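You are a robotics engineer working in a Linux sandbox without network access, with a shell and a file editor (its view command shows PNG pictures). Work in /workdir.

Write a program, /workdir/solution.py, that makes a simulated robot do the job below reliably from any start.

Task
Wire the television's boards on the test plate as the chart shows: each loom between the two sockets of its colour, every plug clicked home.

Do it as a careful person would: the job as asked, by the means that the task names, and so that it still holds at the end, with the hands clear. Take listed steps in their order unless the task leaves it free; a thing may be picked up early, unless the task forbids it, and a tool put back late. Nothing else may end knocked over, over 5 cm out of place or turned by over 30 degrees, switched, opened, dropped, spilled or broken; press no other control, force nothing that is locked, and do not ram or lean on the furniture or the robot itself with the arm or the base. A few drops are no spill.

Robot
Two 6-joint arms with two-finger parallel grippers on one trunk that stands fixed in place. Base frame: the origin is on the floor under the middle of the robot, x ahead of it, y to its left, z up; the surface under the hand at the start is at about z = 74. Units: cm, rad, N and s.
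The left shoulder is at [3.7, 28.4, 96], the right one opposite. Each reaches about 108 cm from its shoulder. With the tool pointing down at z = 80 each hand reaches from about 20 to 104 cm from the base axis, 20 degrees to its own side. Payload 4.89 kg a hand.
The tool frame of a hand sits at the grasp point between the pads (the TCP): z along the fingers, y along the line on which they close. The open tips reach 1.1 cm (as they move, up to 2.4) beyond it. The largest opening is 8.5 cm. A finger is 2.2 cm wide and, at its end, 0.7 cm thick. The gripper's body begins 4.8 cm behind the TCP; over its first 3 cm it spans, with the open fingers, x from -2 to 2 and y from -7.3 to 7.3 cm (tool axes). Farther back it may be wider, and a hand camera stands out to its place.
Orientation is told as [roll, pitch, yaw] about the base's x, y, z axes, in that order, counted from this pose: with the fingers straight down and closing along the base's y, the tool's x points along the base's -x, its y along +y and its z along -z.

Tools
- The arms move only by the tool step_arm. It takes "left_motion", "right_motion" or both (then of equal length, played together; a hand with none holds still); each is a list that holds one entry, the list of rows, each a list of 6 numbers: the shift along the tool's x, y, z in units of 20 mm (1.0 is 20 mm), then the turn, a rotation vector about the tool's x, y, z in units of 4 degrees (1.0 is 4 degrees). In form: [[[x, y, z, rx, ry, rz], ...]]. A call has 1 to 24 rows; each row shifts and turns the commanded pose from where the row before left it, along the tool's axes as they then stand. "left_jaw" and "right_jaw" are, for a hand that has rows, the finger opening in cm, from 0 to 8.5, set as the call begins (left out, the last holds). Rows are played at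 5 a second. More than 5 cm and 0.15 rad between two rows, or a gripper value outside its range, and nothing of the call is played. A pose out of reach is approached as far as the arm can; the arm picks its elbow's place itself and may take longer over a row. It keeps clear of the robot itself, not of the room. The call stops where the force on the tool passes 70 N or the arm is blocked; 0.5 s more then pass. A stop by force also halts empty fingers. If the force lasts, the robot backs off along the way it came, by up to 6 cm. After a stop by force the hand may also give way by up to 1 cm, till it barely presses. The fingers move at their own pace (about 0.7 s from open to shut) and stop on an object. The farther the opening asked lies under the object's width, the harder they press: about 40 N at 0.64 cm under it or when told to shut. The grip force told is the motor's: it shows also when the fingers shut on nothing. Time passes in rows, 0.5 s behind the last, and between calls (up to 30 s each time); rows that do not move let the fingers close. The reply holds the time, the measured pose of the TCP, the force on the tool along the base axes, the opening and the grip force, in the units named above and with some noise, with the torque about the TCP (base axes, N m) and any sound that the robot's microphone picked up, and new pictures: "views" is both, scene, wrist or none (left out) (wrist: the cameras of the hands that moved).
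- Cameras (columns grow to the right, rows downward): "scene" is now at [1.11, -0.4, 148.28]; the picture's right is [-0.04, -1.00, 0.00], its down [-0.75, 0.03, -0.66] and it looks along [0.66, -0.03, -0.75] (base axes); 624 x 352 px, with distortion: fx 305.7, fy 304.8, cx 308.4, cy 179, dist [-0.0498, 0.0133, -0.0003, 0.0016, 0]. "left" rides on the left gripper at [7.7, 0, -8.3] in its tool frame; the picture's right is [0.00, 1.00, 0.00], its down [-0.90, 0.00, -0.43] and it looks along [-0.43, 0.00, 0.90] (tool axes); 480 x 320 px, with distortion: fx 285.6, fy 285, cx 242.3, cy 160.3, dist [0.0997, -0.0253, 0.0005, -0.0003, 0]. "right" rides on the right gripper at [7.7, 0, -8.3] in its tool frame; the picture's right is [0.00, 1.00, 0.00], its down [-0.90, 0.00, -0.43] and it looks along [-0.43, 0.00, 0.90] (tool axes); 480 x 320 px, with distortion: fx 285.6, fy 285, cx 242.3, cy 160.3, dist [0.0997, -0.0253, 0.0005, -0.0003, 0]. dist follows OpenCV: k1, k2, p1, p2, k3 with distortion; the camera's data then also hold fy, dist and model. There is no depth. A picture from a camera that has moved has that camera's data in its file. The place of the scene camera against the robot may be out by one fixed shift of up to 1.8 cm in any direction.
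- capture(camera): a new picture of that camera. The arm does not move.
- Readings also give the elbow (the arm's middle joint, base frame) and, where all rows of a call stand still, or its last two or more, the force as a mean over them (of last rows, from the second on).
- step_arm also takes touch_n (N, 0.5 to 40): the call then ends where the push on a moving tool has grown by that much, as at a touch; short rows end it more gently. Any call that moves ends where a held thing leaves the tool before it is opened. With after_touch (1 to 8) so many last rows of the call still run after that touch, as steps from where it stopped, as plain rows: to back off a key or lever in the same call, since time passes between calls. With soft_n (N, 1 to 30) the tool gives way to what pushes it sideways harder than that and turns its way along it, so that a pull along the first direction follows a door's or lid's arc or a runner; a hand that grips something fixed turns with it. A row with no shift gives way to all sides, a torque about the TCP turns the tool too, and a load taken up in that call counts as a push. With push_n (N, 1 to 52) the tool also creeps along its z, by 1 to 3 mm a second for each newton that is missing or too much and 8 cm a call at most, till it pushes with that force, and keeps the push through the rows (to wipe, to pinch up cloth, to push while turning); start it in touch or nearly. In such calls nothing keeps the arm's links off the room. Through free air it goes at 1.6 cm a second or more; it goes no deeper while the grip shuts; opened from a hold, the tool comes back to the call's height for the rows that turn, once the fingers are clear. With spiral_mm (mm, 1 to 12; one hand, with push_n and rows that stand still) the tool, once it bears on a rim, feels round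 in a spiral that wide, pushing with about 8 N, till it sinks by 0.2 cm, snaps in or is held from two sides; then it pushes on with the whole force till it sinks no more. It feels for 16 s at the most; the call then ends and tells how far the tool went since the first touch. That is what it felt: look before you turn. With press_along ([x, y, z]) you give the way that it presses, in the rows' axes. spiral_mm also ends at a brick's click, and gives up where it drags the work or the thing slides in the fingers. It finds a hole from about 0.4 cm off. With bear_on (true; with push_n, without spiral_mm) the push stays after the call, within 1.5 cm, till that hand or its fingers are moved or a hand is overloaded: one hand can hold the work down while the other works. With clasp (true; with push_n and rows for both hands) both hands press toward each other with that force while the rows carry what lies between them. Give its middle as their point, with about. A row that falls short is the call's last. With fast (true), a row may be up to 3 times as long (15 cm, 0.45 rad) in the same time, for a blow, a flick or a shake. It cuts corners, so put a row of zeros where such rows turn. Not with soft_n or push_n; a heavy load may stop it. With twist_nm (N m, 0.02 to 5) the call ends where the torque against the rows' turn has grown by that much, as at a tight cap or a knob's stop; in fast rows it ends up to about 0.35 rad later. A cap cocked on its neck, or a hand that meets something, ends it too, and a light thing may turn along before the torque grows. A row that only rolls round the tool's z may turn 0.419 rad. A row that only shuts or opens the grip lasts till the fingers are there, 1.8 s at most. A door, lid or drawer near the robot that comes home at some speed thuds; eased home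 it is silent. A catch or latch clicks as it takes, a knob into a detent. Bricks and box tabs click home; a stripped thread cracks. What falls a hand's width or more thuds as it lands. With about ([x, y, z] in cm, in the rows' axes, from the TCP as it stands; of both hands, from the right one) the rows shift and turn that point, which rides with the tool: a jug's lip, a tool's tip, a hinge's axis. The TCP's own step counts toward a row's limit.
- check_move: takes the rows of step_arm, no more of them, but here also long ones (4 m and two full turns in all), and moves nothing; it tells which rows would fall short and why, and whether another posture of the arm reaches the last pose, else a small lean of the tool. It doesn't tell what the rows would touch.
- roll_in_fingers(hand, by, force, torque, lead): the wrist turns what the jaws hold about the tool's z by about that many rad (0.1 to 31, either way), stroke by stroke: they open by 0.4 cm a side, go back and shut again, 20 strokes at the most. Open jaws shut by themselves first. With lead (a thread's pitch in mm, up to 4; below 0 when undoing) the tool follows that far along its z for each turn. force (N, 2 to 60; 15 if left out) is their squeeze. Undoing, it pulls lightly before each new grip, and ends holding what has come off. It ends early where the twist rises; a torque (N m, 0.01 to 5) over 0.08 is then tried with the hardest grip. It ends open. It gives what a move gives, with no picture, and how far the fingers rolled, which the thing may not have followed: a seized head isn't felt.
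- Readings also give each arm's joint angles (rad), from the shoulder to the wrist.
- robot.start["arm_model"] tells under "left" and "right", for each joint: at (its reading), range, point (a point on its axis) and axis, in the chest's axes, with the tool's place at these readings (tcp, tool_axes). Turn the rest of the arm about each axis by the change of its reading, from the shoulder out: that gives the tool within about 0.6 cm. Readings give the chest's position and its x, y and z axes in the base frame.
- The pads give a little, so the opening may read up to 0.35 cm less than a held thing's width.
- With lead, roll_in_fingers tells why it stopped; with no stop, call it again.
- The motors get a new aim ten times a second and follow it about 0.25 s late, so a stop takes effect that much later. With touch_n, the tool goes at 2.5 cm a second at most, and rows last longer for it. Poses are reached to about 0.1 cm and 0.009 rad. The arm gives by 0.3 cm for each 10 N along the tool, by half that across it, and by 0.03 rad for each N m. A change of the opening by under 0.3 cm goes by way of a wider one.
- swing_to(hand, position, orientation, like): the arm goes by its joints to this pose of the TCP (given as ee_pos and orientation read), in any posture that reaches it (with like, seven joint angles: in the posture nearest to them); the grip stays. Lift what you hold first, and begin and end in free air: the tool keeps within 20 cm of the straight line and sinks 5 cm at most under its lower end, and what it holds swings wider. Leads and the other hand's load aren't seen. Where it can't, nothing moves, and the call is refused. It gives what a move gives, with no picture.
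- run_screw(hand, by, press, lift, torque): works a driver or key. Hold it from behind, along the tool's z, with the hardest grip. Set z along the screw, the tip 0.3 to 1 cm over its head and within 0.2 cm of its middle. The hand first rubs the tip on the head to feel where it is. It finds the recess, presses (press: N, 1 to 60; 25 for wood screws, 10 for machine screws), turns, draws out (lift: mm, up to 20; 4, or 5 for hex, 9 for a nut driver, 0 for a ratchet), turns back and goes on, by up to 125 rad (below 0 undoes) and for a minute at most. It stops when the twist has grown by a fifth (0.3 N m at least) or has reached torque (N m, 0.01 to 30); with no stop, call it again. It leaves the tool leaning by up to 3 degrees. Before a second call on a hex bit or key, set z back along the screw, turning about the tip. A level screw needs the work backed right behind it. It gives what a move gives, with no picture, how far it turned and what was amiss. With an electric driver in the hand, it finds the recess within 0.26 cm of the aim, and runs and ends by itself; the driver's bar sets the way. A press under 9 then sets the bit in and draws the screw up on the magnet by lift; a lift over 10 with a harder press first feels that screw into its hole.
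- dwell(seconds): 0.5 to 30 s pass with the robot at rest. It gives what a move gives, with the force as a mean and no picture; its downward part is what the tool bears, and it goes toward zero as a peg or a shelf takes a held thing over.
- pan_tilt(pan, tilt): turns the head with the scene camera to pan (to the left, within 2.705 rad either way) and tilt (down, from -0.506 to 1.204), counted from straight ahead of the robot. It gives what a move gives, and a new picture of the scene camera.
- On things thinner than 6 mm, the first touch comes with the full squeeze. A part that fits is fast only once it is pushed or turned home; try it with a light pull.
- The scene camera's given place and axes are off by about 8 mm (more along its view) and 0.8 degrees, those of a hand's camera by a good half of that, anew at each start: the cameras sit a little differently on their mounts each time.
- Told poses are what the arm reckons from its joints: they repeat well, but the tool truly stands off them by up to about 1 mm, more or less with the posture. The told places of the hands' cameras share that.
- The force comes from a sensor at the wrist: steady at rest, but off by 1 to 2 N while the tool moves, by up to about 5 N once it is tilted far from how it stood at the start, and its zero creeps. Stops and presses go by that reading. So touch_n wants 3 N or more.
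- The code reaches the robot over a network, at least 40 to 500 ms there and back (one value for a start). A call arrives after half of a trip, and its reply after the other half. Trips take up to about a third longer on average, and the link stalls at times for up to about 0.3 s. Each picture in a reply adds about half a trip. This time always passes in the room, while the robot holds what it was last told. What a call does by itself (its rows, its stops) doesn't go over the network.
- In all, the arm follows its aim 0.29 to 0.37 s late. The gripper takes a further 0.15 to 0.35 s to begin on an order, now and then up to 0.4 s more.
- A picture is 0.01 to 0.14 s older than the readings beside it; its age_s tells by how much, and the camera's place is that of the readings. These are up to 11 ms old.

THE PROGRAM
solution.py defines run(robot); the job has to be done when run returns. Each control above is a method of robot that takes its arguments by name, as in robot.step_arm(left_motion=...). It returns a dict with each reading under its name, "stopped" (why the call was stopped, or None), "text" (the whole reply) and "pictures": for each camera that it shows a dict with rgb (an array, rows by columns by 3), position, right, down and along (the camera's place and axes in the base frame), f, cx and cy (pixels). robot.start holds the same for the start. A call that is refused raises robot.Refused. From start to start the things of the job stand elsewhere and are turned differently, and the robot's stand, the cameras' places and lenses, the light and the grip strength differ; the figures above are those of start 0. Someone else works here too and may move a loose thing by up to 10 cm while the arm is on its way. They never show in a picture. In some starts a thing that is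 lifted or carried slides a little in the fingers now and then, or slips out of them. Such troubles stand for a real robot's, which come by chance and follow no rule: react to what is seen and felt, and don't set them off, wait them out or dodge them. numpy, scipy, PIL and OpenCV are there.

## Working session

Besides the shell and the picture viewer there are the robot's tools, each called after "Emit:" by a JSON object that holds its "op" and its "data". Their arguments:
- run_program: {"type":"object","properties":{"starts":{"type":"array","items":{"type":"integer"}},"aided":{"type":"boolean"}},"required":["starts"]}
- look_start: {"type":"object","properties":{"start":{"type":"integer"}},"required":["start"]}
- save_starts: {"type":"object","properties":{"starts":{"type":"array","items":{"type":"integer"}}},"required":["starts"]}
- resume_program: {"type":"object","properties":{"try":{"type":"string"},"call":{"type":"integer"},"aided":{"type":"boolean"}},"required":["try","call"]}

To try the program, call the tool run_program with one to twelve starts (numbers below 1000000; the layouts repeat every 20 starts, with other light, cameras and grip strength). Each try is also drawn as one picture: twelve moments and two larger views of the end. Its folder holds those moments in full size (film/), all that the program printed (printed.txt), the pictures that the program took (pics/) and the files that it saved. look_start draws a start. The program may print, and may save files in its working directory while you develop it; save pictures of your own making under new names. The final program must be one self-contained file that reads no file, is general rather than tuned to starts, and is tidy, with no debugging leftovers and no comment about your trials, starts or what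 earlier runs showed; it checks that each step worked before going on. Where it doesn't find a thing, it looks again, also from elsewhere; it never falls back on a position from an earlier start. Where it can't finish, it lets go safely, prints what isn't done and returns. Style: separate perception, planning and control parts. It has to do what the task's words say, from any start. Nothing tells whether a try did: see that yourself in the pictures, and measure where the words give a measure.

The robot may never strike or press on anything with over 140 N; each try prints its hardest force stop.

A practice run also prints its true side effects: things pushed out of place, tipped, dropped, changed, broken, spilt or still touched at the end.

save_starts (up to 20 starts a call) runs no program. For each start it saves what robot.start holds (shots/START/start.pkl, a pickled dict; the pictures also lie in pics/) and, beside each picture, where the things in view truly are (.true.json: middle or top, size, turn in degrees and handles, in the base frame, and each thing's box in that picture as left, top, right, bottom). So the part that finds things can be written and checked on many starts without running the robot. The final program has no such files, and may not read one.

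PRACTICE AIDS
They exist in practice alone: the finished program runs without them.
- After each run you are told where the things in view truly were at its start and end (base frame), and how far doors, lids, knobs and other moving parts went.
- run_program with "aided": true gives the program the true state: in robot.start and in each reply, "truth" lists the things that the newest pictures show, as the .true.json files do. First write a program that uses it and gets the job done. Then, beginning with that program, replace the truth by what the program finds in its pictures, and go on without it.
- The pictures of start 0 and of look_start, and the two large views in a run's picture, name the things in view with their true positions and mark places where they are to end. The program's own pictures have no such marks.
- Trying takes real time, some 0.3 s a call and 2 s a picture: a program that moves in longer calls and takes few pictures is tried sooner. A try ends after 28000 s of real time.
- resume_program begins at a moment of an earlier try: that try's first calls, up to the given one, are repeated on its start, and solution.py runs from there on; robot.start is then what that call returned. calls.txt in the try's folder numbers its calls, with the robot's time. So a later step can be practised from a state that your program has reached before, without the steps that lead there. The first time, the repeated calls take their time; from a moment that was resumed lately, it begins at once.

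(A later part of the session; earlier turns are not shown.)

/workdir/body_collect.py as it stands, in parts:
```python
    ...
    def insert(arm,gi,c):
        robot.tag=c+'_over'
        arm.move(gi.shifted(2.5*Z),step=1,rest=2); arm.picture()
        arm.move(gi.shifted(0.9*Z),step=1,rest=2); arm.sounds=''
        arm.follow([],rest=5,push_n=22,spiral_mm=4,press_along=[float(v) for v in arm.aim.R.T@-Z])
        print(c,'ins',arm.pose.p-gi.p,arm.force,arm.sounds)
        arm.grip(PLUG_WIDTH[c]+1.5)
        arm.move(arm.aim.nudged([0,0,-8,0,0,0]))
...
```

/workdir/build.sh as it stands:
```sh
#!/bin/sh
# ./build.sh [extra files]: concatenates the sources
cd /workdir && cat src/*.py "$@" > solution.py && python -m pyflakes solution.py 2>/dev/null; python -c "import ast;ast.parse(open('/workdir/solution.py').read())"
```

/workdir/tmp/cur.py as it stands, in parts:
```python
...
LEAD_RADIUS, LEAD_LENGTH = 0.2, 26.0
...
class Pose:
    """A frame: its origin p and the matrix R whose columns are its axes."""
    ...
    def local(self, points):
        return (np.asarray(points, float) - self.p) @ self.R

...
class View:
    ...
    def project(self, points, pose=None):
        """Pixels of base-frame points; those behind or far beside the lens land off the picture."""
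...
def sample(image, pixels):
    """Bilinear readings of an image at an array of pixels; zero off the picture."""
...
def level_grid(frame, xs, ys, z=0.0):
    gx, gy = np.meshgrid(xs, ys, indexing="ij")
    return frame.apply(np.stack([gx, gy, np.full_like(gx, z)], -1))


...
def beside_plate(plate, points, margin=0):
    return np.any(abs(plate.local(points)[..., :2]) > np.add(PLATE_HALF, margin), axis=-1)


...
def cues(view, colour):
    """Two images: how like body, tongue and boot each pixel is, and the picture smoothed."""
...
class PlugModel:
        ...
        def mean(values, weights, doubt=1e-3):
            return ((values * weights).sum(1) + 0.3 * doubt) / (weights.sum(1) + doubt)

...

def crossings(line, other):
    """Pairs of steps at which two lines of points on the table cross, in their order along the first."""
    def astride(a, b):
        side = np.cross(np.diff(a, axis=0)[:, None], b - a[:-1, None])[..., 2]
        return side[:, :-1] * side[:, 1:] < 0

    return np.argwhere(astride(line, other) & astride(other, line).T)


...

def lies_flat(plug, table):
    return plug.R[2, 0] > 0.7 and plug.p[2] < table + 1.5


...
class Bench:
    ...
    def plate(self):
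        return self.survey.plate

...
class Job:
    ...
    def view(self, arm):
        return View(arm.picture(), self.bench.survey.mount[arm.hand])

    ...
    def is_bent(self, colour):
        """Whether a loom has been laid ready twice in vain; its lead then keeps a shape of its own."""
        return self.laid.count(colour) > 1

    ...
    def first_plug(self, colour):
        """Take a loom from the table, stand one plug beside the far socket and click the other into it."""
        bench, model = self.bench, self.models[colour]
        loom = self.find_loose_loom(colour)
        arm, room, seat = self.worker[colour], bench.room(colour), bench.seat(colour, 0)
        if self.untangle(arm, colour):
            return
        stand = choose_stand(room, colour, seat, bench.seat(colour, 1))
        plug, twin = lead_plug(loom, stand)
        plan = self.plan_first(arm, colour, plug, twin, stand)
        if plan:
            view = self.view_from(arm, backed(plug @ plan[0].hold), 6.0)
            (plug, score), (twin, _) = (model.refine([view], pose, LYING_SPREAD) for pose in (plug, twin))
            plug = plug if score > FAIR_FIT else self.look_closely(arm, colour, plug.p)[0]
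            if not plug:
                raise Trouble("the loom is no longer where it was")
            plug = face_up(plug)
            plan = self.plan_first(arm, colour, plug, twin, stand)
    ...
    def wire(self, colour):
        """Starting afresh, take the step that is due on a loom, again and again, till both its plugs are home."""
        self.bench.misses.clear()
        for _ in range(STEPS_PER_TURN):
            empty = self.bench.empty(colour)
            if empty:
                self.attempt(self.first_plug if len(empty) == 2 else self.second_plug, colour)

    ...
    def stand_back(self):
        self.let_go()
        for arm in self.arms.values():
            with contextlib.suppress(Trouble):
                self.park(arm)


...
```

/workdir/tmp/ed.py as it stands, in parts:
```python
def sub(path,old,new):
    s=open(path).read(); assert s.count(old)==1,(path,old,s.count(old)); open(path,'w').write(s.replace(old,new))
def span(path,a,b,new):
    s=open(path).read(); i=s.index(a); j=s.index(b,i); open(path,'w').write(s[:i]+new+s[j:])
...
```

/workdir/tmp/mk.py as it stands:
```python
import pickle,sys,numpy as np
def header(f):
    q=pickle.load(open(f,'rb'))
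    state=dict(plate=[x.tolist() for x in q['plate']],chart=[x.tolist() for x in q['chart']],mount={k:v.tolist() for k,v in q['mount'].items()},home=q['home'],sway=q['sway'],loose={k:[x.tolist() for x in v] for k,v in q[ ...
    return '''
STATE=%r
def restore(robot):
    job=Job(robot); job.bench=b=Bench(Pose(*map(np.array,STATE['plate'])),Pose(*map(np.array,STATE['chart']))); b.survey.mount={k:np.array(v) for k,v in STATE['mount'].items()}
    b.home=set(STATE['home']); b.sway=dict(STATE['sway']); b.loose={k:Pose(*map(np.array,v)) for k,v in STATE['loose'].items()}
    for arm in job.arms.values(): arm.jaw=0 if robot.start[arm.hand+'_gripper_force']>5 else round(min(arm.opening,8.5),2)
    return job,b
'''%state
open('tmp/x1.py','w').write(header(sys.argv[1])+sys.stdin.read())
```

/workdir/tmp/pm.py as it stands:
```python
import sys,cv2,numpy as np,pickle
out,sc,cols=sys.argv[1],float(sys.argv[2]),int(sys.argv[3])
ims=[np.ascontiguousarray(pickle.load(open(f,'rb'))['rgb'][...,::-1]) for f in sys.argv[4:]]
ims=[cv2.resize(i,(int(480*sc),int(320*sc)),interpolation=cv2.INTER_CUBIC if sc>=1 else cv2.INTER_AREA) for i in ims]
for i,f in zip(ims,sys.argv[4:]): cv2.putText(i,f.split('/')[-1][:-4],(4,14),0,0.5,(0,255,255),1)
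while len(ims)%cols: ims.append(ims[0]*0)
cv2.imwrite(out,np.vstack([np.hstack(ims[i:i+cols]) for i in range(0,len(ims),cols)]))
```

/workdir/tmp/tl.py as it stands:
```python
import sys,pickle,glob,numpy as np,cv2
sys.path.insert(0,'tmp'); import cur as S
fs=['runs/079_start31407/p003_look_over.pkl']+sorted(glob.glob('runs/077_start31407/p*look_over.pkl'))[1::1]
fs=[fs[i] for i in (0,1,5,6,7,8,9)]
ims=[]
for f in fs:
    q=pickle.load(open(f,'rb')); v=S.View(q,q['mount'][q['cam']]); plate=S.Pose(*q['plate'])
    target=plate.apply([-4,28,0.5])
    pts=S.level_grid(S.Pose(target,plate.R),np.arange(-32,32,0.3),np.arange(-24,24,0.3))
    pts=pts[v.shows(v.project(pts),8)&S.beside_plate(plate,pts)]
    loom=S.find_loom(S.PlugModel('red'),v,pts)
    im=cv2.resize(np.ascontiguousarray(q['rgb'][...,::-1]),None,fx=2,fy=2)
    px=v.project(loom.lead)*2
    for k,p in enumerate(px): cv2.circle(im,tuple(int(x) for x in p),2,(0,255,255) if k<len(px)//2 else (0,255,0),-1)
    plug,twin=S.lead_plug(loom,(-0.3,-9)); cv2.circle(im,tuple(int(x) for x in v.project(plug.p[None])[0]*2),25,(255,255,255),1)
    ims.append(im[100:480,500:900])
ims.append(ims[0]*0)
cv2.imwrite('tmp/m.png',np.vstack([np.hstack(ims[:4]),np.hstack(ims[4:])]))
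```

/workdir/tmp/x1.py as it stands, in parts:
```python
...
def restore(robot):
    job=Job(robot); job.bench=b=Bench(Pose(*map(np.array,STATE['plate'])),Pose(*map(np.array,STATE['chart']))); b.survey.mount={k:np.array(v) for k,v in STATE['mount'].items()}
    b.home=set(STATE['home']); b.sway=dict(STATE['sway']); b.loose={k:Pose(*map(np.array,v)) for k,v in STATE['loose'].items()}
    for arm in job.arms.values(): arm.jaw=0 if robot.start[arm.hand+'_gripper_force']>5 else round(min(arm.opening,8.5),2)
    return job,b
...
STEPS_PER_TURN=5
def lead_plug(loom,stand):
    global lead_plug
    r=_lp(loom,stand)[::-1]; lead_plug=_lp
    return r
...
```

Emit:
{"op": "resume_program", "data": {"try": "075_start31407", "call": 283, "aided": true}}

```text
start 31407: the program ran to its end; ended at 699 s after 68 calls; force stops 0; side effects: none; picture: runs/081_start31407/film.png
truly, at the start (base frame, cm): red loom middle [62.4, 31.9, 74.3]; red plug middle [61.9, 23.4, 74.5], turned -63.0 degrees; red plug middle [66.4, 24.4, 74.5], turned -126.0 degrees; yellow loom middle [80.8, 31.2, 74.3]; yellow plug middle [76.4, 23.9, 74.5], turned 43.0 degrees; yellow plug middle [80.8, 22.6, 74.5], turned 91.0 degrees; blue loom middle [80.0, -35.5, 74.3]; blue plug middle [75.3, -28.4, 74.5], turned 102.0 degrees; blue plug middle [79.6, -26.9, 74.5], turned 120.0 degrees; green loom middle [63.5, -21.9, 74.3]; green plug middle [57.5, -15.8, 74.5], turned -43.0 degrees; green plug middle [61.5, -13.6, 74.5], turned -75.0 degrees; orange loom middle [91.9, -33.6, 74.3]; orange plug middle [92.6, -25.0, 74.5], turned -9.0 degrees; orange plug middle [96.9, -26.6, 74.5], turned -136.0 degrees
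truly, at the end (base frame, cm): red loom middle [76.5, 9.2, 79.6]; red plug middle [74.2, 5.6, 76.5], turned -179.0 degrees; red plug middle [71.0, 7.0, 77.2], turned -180.0 degrees; yellow loom middle [83.4, 11.4, 84.6]; yellow plug middle [79.7, 7.0, 77.2], turned -179.0 degrees; yellow plug middle [87.9, 13.0, 77.2], turned -179.0 degrees; blue loom middle [79.4, -1.8, 84.4]; blue plug middle [83.5, -1.5, 77.3], turned -180.0 degrees; blue plug middle [76.0, -6.5, 77.2], turned -180.0 degrees; green loom middle [77.9, -12.2, 84.6]; green plug middle [71.0, -11.5, 77.3], turned -180.0 degrees; orange loom middle [78.5, -18.5, 84.9]; orange plug middle [73.5, -16.8, 77.2], turned 180.0 degrees; orange plug middle [83.0, -17.0, 77.2], turned 180.0 degrees
red: the plug lies where neither it nor its lead can be taken
red: the plug lies where neither it nor its lead can be taken
red: the plug lies where neither it nor its lead can be taken
```

```bash
cd /workdir; cp final_v9.py solution.py; d=runs/081_start31407; grep -v "check:" $d/log.txt | cut -c1-230 | head -16
```

```text
[0] first_plug red
[3] untangle left red
   untangle -> False
   plan_first P([-23.59 29.76 0.50] a[-0.64 0.77 0] n[0 0 1.00]) twin [0 -0.08 -11.29] (-0.3, -9.0) swing 0 top 23
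   plan_first P([-23.58 29.88 0.50] a[-0.63 0.78 0] n[0 0 1.00]) twin [0 0.10 -11.35] (-0.3, -9.0) swing 0 top 23
[9] close_on left P([-23.58 29.88 0.50] a[-0.63 0.78 0] n[0 0 1.00]) G(slant48 at[0.25 0 -0.16] play0.65 c0.18)
   opening 2.41 off [0.03 -0.01 0.08]
   hang [2.72 3.99 -10.80] [[-7.80 2.97 19.03] y180 t1, [-5.08 6.95 8.23] y150 t74]
[17] plug_in left red 0 G(slant48 at[0.25 0 -0.16] play0.65 c0.18)
   refine 0.68 by [0 -0.01 0.07] [0 0 0] P([-7.49 7.92 5.74] a[0 0 -1.00] n[-1.00 0 0]) truth [[-7.48 7.97 5.73] y-180 t1]
   press (4,) True went [-0.14 0 -1.04] force [3.50 -1.30 -1.30] opening 2.41
   truth [[-4.28 6.65 2.53] y-179 t92, [-7.48 8.07 3.23] y-180 t1]
[23] second_plug red
[23] look_closely left red [70.72 -2.07 78.02]
   look_closely -> [None [. . .]]
   truth [[-4.28 6.65 2.53] y-179 t92, [-7.48 8.07 3.23] y-180 t0]
```

```bash
cd /workdir; python3 - <<'E'
import sys; sys.path.insert(0,'tmp')
from ed import *
sub(C,'''def crossings(line, other):''','''def lead_middle(loom, colour, plate):
    """The middle of a lying loom's lead.  It is taken from the colour alone, since a trace may stray in a loop."""
    if not loom.view:
        return loom.lead.mean(0)
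    steps = np.arange(-LEAD_LENGTH, LEAD_LENGTH, 0.2)
    points = level_grid(Pose(loom.plugs[0].p, plate.R), steps, steps).reshape(-1, 3)
    gaps = np.linalg.norm(points[:, None] - [plug.p for plug in loom.plugs], axis=-1)
    points = points[(gaps.min(1) > 2.2) & (gaps.sum(1) < LEAD_LENGTH) & beside_plate(plate, points)]
    seen = points[sample(cues(loom.view, colour)[0][..., 0], loom.view.project(points)) > 0.5]
    return (seen if len(seen) else loom.lead).mean(0)


def crossings(line, other):''')
span(P,"def lead_plug(","def lies_flat(",'''def lead_plug(plugs, inside, stand):
    """A lying loom's plugs, first the one that, stood up, has the `inside` of its lead's bend towards the stand."""
    first, second = map(face_up, plugs)
    aside = first.local(inside)[1] - second.local(inside)[1]
    return (first, second) if aside * stand[1] > 0 else (second, first)


''')
sub(J,'''        plug, twin = lead_plug(loom, stand)
''','''        inside = lead_middle(loom, colour, bench.plate) if self.is_bent(colour) else sum(p.p for p in loom.plugs) / 2
        plug, twin = lead_plug(loom.plugs, inside, stand)
''')
E
./build.sh; cp solution.py tmp/cur.py; sed -i 's/S.lead_plug(loom,(-0.3,-9))/S.lead_plug(loom.plugs,mid:=S.lead_middle(loom,"red",plate),(-0.3,-9)); cv2.circle(im,tuple(int(x) for x in v.project(mid[None])[0]*2),5,(255,0,255),-1)/' tmp/tl.py; python3 tmp/tl.py; grep -n "def beside_plate" -A6 src/b_plate.py; grep -n "def level_grid" -A6 src/b_plate.py
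python3 tmp/mk.py runs/075_start31407/p286_look_over.pkl <<'E'
STEPS_PER_TURN=5
def _run(robot):
    job,b=restore(robot); job.laid=['red']*2; job.wire('red'); job.stand_back()
E
./build.sh dev.py tmp/x1.py
```

```text
76:def beside_plate(plate, points, margin=0):
77-    return np.any(abs(plate.local(points)[..., :2]) > np.add(PLATE_HALF, margin), axis=-1)
78-
79-
80-def find_plate(view):
81-    """Rough pose of the plate, from the pattern of its green and brown boards; or None."""
82-    cell = 0.4
56:def level_grid(frame, xs, ys, z=0.0):
57-    gx, gy = np.meshgrid(xs, ys, indexing="ij")
58-    return frame.apply(np.stack([gx, gy, np.full_like(gx, z)], -1))
59-
60-
61-def step_up(x):
62-    return 0.5 + 0.5 * np.tanh(x)
```

View /workdir/tmp/m.png

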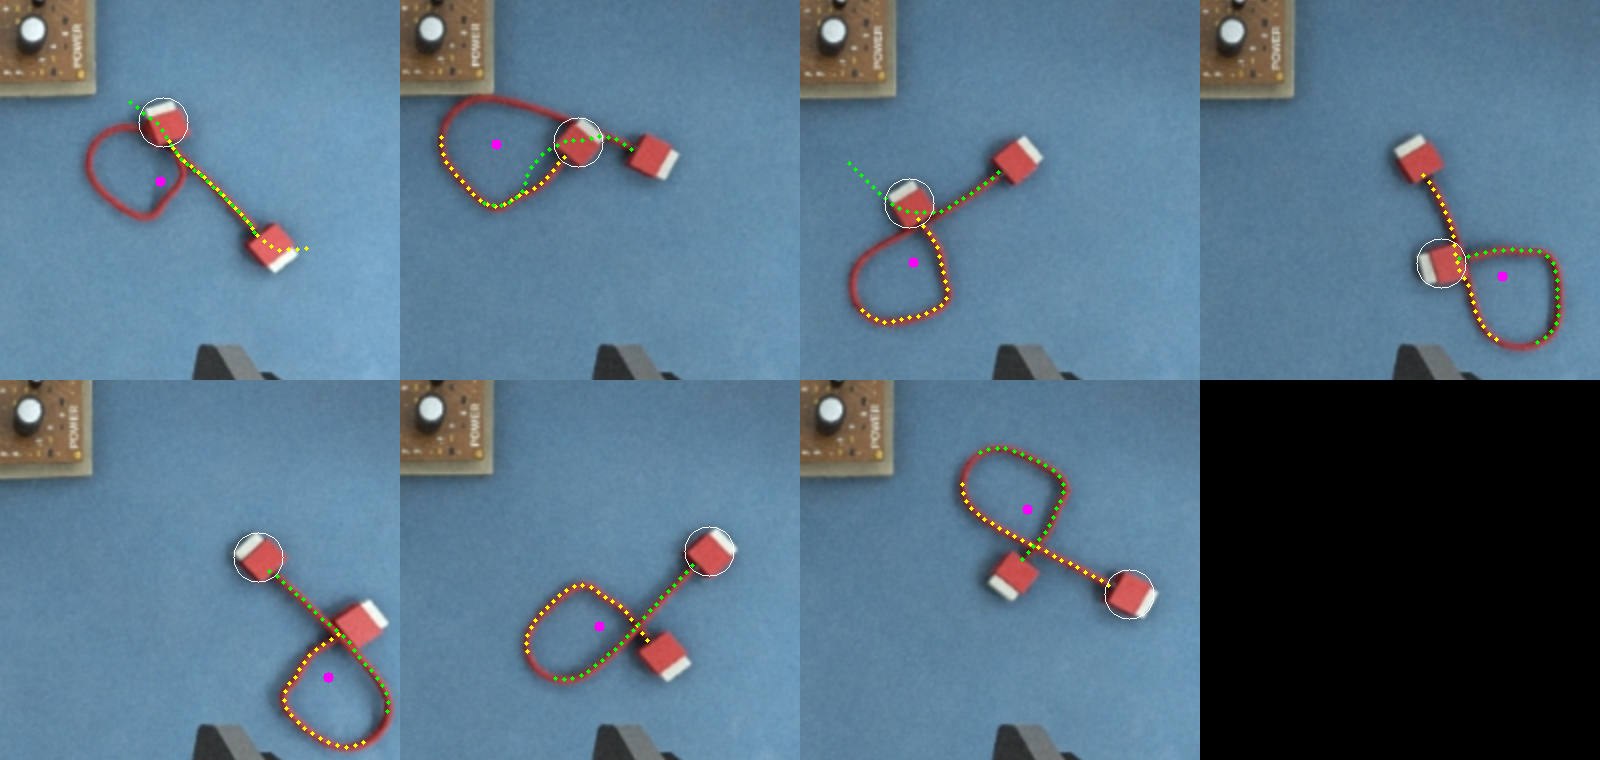

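Emit:
{"op": "resume_program", "data": {"try": "075_start31407", "call": 283, "aided": true}}

```text
start 31407: the program ran to its end; ended at 664 s after 60 calls; force stops 0; side effects: none; picture: runs/082_start31407/film.png
truly, at the start (base frame, cm): red loom middle [62.4, 31.9, 74.3]; red plug middle [61.9, 23.4, 74.5], turned -63.0 degrees; red plug middle [66.4, 24.4, 74.5], turned -126.0 degrees; yellow loom middle [80.8, 31.2, 74.3]; yellow plug middle [76.4, 23.9, 74.5], turned 43.0 degrees; yellow plug middle [80.8, 22.6, 74.5], turned 91.0 degrees; blue loom middle [80.0, -35.5, 74.3]; blue plug middle [75.3, -28.4, 74.5], turned 102.0 degrees; blue plug middle [79.6, -26.9, 74.5], turned 120.0 degrees; green loom middle [63.5, -21.9, 74.3]; green plug middle [57.5, -15.8, 74.5], turned -43.0 degrees; green plug middle [61.5, -13.6, 74.5], turned -75.0 degrees; orange loom middle [91.9, -33.6, 74.3]; orange plug middle [92.6, -25.0, 74.5], turned -9.0 degrees; orange plug middle [96.9, -26.6, 74.5], turned -136.0 degrees
truly, at the end (base frame, cm): red loom middle [71.9, 2.7, 85.2]; red plug middle [70.9, 7.0, 77.3], turned -179.0 degrees; red plug middle [71.0, -1.5, 77.2], turned -179.0 degrees; yellow loom middle [83.4, 11.5, 84.6]; yellow plug middle [79.7, 7.0, 77.2], turned -179.0 degrees; yellow plug middle [87.9, 13.0, 77.2], turned -179.0 degrees; blue loom middle [79.4, -1.8, 84.4]; blue plug middle [83.5, -1.5, 77.3], turned -180.0 degrees; blue plug middle [76.0, -6.5, 77.2], turned -180.0 degrees; green loom middle [77.9, -12.2, 84.6]; green plug middle [71.0, -11.5, 77.3], turned -180.0 degrees; green plug middle [84.0, -10.0, 77.2], turned 179.0 degrees; orange loom middle [78.5, -18.5, 84.9]; orange plug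 middle [73.5, -16.8, 77.2], turned 180.0 degrees; orange plug middle [83.0, -17.0, 77.2], turned 180.0 degrees
red: the fingers shut to 2.52 cm on a width of 2.40 cm
```

```bash
cd /workdir; d=runs/082_start31407; grep -v "check:" $d/log.txt | cut -c1-230 | head -50; python3 tmp/mk.py runs/075_start31407/p286_look_over.pkl <<'E'
STEPS_PER_TURN=9
def _run(robot):
    job,b=restore(robot); job.wire('red'); job.stand_back()
E
./build.sh dev.py tmp/x1.py
```

```text
[0] first_plug red
[3] untangle left red
   untangle -> False
   plan_first P([-16.48 20.99 0.50] a[0.35 -0.94 0] n[0 0 1.00]) twin [0 3.59 -10.70] (-0.3, -9.0) swing 0 top 23
   plan_first P([-16.44 21.01 0.50] a[0.29 -0.96 0] n[0 0 1.00]) twin [0 4.42 -10.66] (-0.3, -9.0) swing 0 top 23
[9] close_on left P([-16.44 21.01 0.50] a[0.29 -0.96 0] n[0 0 1.00]) G(slant55 at[0.40 0 0.04] play0.65 c0.12)
   TROUBLE in close_on the fingers shut to 2.52 cm on a width of 2.40 cm
   TROUBLE in first_plug the fingers shut to 2.52 cm on a width of 2.40 cm
[12] let_go
[14] first_plug red
[17] untangle left red
   untangle -> False
   plan_first P([-16.66 21.06 0.50] a[0.25 -0.97 0] n[0 0 1.00]) twin [0 4.61 -10.26] (-0.3, -9.0) swing 0 top 24
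   plan_first P([-16.59 21.07 0.50] a[0.19 -0.98 0] n[0 0 1.00]) twin [0 5.31 -10.19] (-0.3, -9.0) swing 0 top 24
[23] close_on left P([-16.59 21.07 0.50] a[0.19 -0.98 0] n[0 0 1.00]) G(slant55 at[0.40 0 -0.66] play0.65 c0.34)
   opening 2.49 off [-0.01 0.05 0]
   hang [-0.01 -1.20 -15.70] [[-8.00 3.07 19.53] y-178 t7, [-8.01 1.87 3.83] y175 t16]
[31] plug_in left red 0 G(slant55 at[0.40 0 -0.66] play0.65 c0.34)
   refine 0.72 by [0 -0.01 -0.08] [1.00 0 0] P([-7.41 7.81 5.87] a[0 -0.01 -1.00] n[-1.00 0 0]) truth [[-7.68 7.87 5.93] y-178 t7]
   press (4,) True went [0.25 0.03 -1.21] force [2.30 0.50 0.10] opening 2.41
   truth [[-7.58 8.07 3.33] y-179 t5, [-8.01 1.87 3.43] y174 t6]
[37] second_plug red
[37] look_closely left red [70.72 -2.07 78.02]
   look_closely -> [P([-8.03 1.89 3.33] a[0.05 0.08 -1.00] n[0.99 -0.13 0.04]) [. .]]
   truth [[-7.58 8.07 3.33] y-179 t3, [-8.01 1.97 3.43] y174 t5]
   refine 0.73 by [0 0.01 -0.02] [0 0 0] P([-8.03 1.88 3.35] a[0.05 0.09 -0.99] n[0.99 -0.13 0.04]) truth [[-8.01 1.97 3.43] y174 t5]
[47] close_on left P([-8.03 1.88 3.35] a[0.05 0.09 -0.99] n[-0.99 0.13 -0.04]) G(slant62 at[0.25 0 0.01] play0.65 c0.06)
   opening 2.41 off [-0.07 0.02 0.02]
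[51] plug_in left red 1 G(slant62 at[0.25 0 0.01] play0.65 c0.06)
   refine 0.68 by [0 -0.03 -0.08] [-1.00 0 0] P([-7.47 -0.55 5.91] a[0 0.01 -1.00] n[-1.00 0 0]) truth [[-7.42 -0.53 5.83] y-179 t3]
   press (4,) True went [-0.21 -0.01 -0.95] force [1.70 -0.70 0.10] opening 2.41
   truth [[-7.58 8.07 3.33] y-179 t3, [-7.52 -0.43 3.23] y-179 t1]
   way_out 2 [-5.29 0 2.43] tool z [0.50 -0.01 -0.87]
[58] let_go
real time 165 s
```

Emit:
{"op": "resume_program", "data": {"try": "075_start31407", "call": 283, "aided": true}}

```text
start 31407: the program ran to its end; ended at 1014 s after 355 calls; force stops 0; side effects: none; picture: runs/083_start31407/film.png
truly, at the start (base frame, cm): red loom middle [62.4, 31.9, 74.3]; red plug middle [61.9, 23.4, 74.5], turned -63.0 degrees; red plug middle [66.4, 24.4, 74.5], turned -126.0 degrees; yellow loom middle [80.8, 31.2, 74.3]; yellow plug middle [76.4, 23.9, 74.5], turned 43.0 degrees; yellow plug middle [80.8, 22.6, 74.5], turned 91.0 degrees; blue loom middle [80.0, -35.5, 74.3]; blue plug middle [75.3, -28.4, 74.5], turned 102.0 degrees; blue plug middle [79.6, -26.9, 74.5], turned 120.0 degrees; green loom middle [63.5, -21.9, 74.3]; green plug middle [57.5, -15.8, 74.5], turned -43.0 degrees; green plug middle [61.5, -13.6, 74.5], turned -75.0 degrees; orange loom middle [91.9, -33.6, 74.3]; orange plug middle [92.6, -25.0, 74.5], turned -9.0 degrees; orange plug middle [96.9, -26.6, 74.5], turned -136.0 degrees
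truly, at the end (base frame, cm): red loom middle [70.6, 13.0, 82.2]; red plug middle [69.4, 10.2, 76.7], turned 177.0 degrees; red plug middle [71.0, 7.0, 77.2], turned -180.0 degrees; yellow loom middle [83.4, 11.5, 84.6]; yellow plug middle [79.7, 7.0, 77.2], turned -179.0 degrees; yellow plug middle [87.9, 13.0, 77.2], turned -179.0 degrees; blue loom middle [79.4, -1.8, 84.4]; blue plug middle [83.5, -1.5, 77.3], turned -180.0 degrees; blue plug middle [76.0, -6.5, 77.2], turned -180.0 degrees; green loom middle [77.9, -12.2, 84.6]; green plug middle [71.0, -11.5, 77.3], turned -180.0 degrees; green plug middle [84.0, -10.0, 77.2], turned 179.0 degrees; orange loom middle [78.5, -18.5, 84.9]; orange plug middle [73.5, -16.8, 77.2], turned 180.0 degrees; orange plug middle [83.0, -17.0, 77.2], turned 180.0 degrees
```

```bash
cd /workdir; cp final_v9.py solution.py; d=runs/083_start31407; grep -v "check:" $d/log.txt | cut -c1-200 | head -120; python3 tmp/pm.py tmp/m.png 0.8 4 $(ls $d/p*look_over.pkl $d/p*hang.pkl $d/p*plug_in.pkl | sort)
```

```text
[0] first_plug red
[3] untangle left red
   untangle -> False
   plan_first P([-23.58 29.76 0.50] a[-0.64 0.77 0] n[0 0 1.00]) twin [0 -0.10 -11.29] (-0.3, -9.0) None
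[3] lay_ready left red [P([-23.58 29.76 0.50] a[-0.64 0.77 0] n[0 0 1.00]) P([-16.48 20.99 0.50] a[0.36 -0.93 0] n[0 0 1.00])] [-0.30 -9.00]
[4] look_closely left red [61.93 19.88 74.47]
   look_closely -> [P([-16.44 21.24 0.75] a[0.33 -0.93 -0.16] n[-0.08 -0.19 0.98]) [. .]]
   truth [[-16.41 21.21 0.73] y-118 t82, [-23.57 30.05 0.53] y150 t90]
[10] shift_plug 2
[12] close_on left P([-16.44 21.24 0.75] a[0.33 -0.93 -0.16] n[-0.08 -0.19 0.98]) G(slant0 at[-0.40 0 -2.75] play0.55 c0.61)
   opening 0.36 off [0.01 -0.05 -0.04]
   shift_plug -> P([-17.54 22.54 0.50] a[-0.71 -0.71 0] n[0 0 1.00])
   truth [[-17.50 22.62 0.93] y-137 t88, [-23.47 29.85 0.53] y79 t90]
[20] look_closely left red [54.79 28.62 74.47]
   look_closely -> [P([-23.48 29.82 0.50] a[-0.70 0.71 0] n[0 0 1.00]) [. .]]
   truth [[-17.50 22.62 0.93] y-137 t88, [-23.47 29.85 0.53] y79 t90]
[26] shift_plug 2
[28] close_on left P([-23.48 29.82 0.50] a[-0.70 0.71 0] n[0 0 1.00]) G(slant0 at[-0.40 0 -2.75] play0.55 c0.61)
   opening 0.36 off [-0.07 0.06 0.05]
   shift_plug -> P([-21.50 26.50 0.50] a[-0.71 -0.71 0] n[0 0 1.00])
   truth [[-12.86 30.39 0.83] y-58 t84, [-21.58 26.54 0.53] y-153 t90]
[36] first_plug red
[39] untangle left red
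   untangle -> False
   plan_first P([-21.64 26.37 0.50] a[-0.79 -0.61 0] n[0 0 1.00]) twin [0 -2.10 -9.24] (-0.3, -9.0) None
[39] lay_ready left red [P([-21.64 26.37 0.50] a[-0.79 -0.61 0] n[0 0 1.00]) P([-13.03 30.32 0.50] a[0.80 -0.60 0] n[0 0 1.00])] [-0.30 -9.00]
[40] look_closely left red [56.74 25.24 74.47]
   look_closely -> [P([-21.68 26.49 0.50] a[-0.79 -0.61 0] n[0 0 1.00]) [. .]]
   truth [[-12.86 30.39 0.83] y-58 t84, [-21.58 26.54 0.53] y-153 t90]
[46] shift_plug 2
[48] close_on left P([-21.68 26.49 0.50] a[-0.79 -0.61 0] n[0 0 1.00]) G(slant0 at[-0.40 0 -2.75] play0.55 c0.61)
   opening 0.36 off [0 -0.01 -0.01]
   shift_plug -> P([-21.50 26.50 0.50] a[0.50 -0.87 0] n[0 0 1.00])
   truth [[-22.54 35.34 0.53] y23 t86, [-21.78 26.54 0.53] y-96 t90]
[56] look_closely left red [65.33 29.23 74.47]
   look_closely -> [None [. . .]]
   truth [[-22.54 35.34 0.53] y23 t86, [-21.78 26.54 0.53] y-96 t90]
[65] first_plug red
[69] untangle left red
   untangle -> False
   plan_first P([-22.77 35.15 0.50] a[0.93 0.38 0] n[0 0 1.00]) twin [0 8.49 -2.42] (-0.3, -9.0) None
[74] lay_ready left red [P([-22.77 35.15 0.50] a[0.93 0.38 0] n[0 0 1.00]) P([-21.81 26.38 0.50] a[0.38 -0.93 0] n[0 0 1.00])] [-0.30 -9.00]
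[75] look_closely left red [55.58 34.01 74.47]
   look_closely -> [P([-22.60 35.32 0.50] a[0.93 0.38 0] n[0 0 1.00]) [. .]]
   truth [[-22.54 35.34 0.53] y23 t86, [-21.78 26.54 0.53] y-96 t90]
[81] shift_plug 2
   truth [[-22.54 35.34 0.53] y23 t86, [-21.78 26.54 0.53] y-96 t90]
[92] first_plug red
[95] untangle left red
   untangle -> False
   plan_first P([-22.77 35.15 0.50] a[0.93 0.38 0] n[0 0 1.00]) twin [0 8.50 -2.43] (-0.3, -9.0) None
[100] lay_ready left red [P([-22.77 35.15 0.50] a[0.93 0.38 0] n[0 0 1.00]) P([-21.82 26.37 0.50] a[0.37 -0.93 0] n[0 0 1.00])] [-0.30 -9.00]
[101] look_closely left red [55.57 34.01 74.47]
   look_closely -> [P([-22.64 35.32 0.55] a[0.92 0.39 -0.08] n[0.08 0.01 1.00]) [. .]]
   truth [[-22.54 35.34 0.53] y23 t86, [-21.78 26.54 0.53] y-96 t90]
[107] shift_plug 2
   truth [[-22.54 35.34 0.53] y23 t86, [-21.78 26.54 0.53] y-96 t90]
[128] look_closely left red [56.57 25.23 74.47]
   look_closely -> [P([-21.79 26.51 0.50] a[0.40 -0.92 0] n[0 0 1.00]) [. .]]
   truth [[-22.54 35.34 0.53] y23 t86, [-21.78 26.54 0.53] y-96 t90]
[134] shift_plug 2
   truth [[-22.54 35.34 0.53] y23 t86, [-21.78 26.54 0.53] y-96 t90]
[135] first_plug red
[138] untangle left red
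   untangle -> False
   plan_first P([-22.77 35.14 0.50] a[0.93 0.38 0] n[0 0 1.00]) twin [0 8.48 -2.43] (-0.3, -9.0) None
[143] lay_ready left red [P([-22.77 35.14 0.50] a[0.93 0.38 0] n[0 0 1.00]) P([-21.82 26.37 0.50] a[0.38 -0.93 0] n[0 0 1.00])] [-0.30 -9.00]
[144] look_closely left red [55.57 34.00 74.47]
   look_closely -> [P([-22.64 35.32 0.55] a[0.92 0.40 -0.07] n[0.07 0.01 1.00]) [. .]]
   truth [[-22.54 35.34 0.53] y23 t86, [-21.78 26.54 0.53] y-96 t90]
[150] shift_plug 2
   truth [[-22.54 35.34 0.53] y23 t86, [-21.78 26.54 0.53] y-96 t90]
[171] look_closely left red [56.56 25.23 74.47]
   look_closely -> [P([-21.79 26.51 0.50] a[0.40 -0.92 0] n[0 0 1.00]) [. .]]
   truth [[-22.54 35.34 0.53] y23 t86, [-21.78 26.54 0.53] y-96 t90]
[177] shift_plug 2
[179] close_on left P([-21.79 26.51 0.50] a[0.40 -0.92 0] n[0 0 1.00]) G(slant0 at[-0.40 0 -2.75] play0.55 c0.61)
   opening 0.36 off [0.05 -0.03 -0.04]
   shift_plug -> P([-20.59 29.45 0.50] a[0.26 -0.97 0] n[0 0 1.00])
   truth [[-21.33 38.14 0.53] y43 t86, [-20.47 29.53 0.53] y-68 t90]
[187] first_plug red
[190] search left red [[57.78 28.32 74.47] [56.56 25.23 74.47] [64.49 3.90 73.97] [88.49 4.02 73.97]] 2
   search -> [P([-21.37 38.04 0.50] a[0.72 0.69 0] n[0 0 1.00]) P([-20.54 29.51 0.50] a[0.29 -0.96 0] n[0 0 1.00])]
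   truth [[-21.33 38.14 0.53] y43 t86, [-20.47 29.53 0.53] y-68 t90]
[203] untangle left red
   untangle -> False
   plan_first P([-21.37 38.04 0.50] a[0.72 0.69 0] n[0 0 1.00]) twin [0 6.75 -5.29] (-0.3, -9.0) None
[208] lay_ready left red [P([-21.37 38.04 0.50] a[0.72 0.69 0] n[0 0 1.00]) P([-20.54 29.51 0.50] a[0.29 -0.96 0] n[0 0 1.00])] [-0.30 -9.00]
[209] look_closely left red [56.95 36.91 74.47]
   look_closely -> [P([-21.33 38.00 0.50] a[0.72 0.69 0] n[0 0 1.00]) [. .]]
   truth [[-21.33 38.14 0.53] y43 t86, [-20.47 29.53 0.53] y-68 t90]
[215] shift_plug 2
   truth [[-21.33 38.14 0.53] y43 t86, [-20.47 29.53 0.53] y-68 t90]
[236] look_closely left red [57.83 28.38 74.47]
   look_closely -> [P([-20.58 29.52 0.50] a[0.29 -0.96 0] n[0 0 1.00]) [. .]]
   truth [[-21.33 38.14 0.53] y43 t86, [-20.47 29.53 0.53] y-68 t90]
[242] shift_plug 2
   truth [[-21.33 38.14 0.53] y43 t86, [-20.47 29.53 0.53] y-68 t90]
[243] first_plug red
[246] search left red [[60.75 34.33 74.47] [56.95 36.91 74.47] [64.49 3.90 73.97] [88.49 4.02 73.97]] 2
   search -> [P([-20.53 29.49 0.50] a[0.28 -0.96 0] n[0 0 1.00]) P([-21.38 38.01 0.50] a[0.72 0.70 0] n[0 0 1.00])]
   truth [[-21.33 38.14 0.53] y43 t86, [-20.47 29.53 0.53] y-68 t90]
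[259] untangle left red
   untangle -> False
   plan_first P([-21.38 38.01 0.50] a[0.72 0.70 0] n[0 0 1.00]) twin [0 6.69 -5.33] (-0.3, -9.0) None
[264] lay_ready left red [P([-21.38 38.01 0.50] a[0.72 0.70 0] n[0 0 1.00]) P([-20.53 29.49 0.50] a[0.28 -0.96 0] n[0 0 1.00])] [-0.30 -9.00]
[265] look_closely left red [56.95 36.87 74.47]
   look_closely -> [P([-21.29 38.02 0.50] a[0.72 0.69 0] n[0 0 1.00]) [. .]]
   truth [[-21.33 38.14 0.53] y43 t86, [-20.47 29.53 0.53] y-68 t90]
[271] shift_plug 2
   truth [[-21.33 38.14 0.53] y43 t86, [-20.47 29.53 0.53] y-68 t90]
[292] look_closely left red [57.84 28.36 74.47]
   look_closely -> [P([-20.60 29.53 0.50] a[0.29 -0.96 0] n[0 0 1.00]) [. .]]
   truth [[-21.33 38.14 0.53] y43 t86, [-20.47 29.53 0.53] y-68 t90]
[298] shift_plug 2
[300] close_on left P([-20.60 29.53 0.50] a[0.29 -0.96 0] n[0 0 1.00]) G(slant0 at[-0.40 0 -2.75] play0.55 c0.61)
   opening 0.36 off [0.04 -0.01 -0.06]
   shift_plug -> P([-18.90 32.50 0.50] a[0 -1.00 0] n[0 0 1.00])
   truth [[-17.41 40.82 0.53] y30 t86, [-18.85 32.42 0.53] y-76 t90]
[308] first_plug red
```

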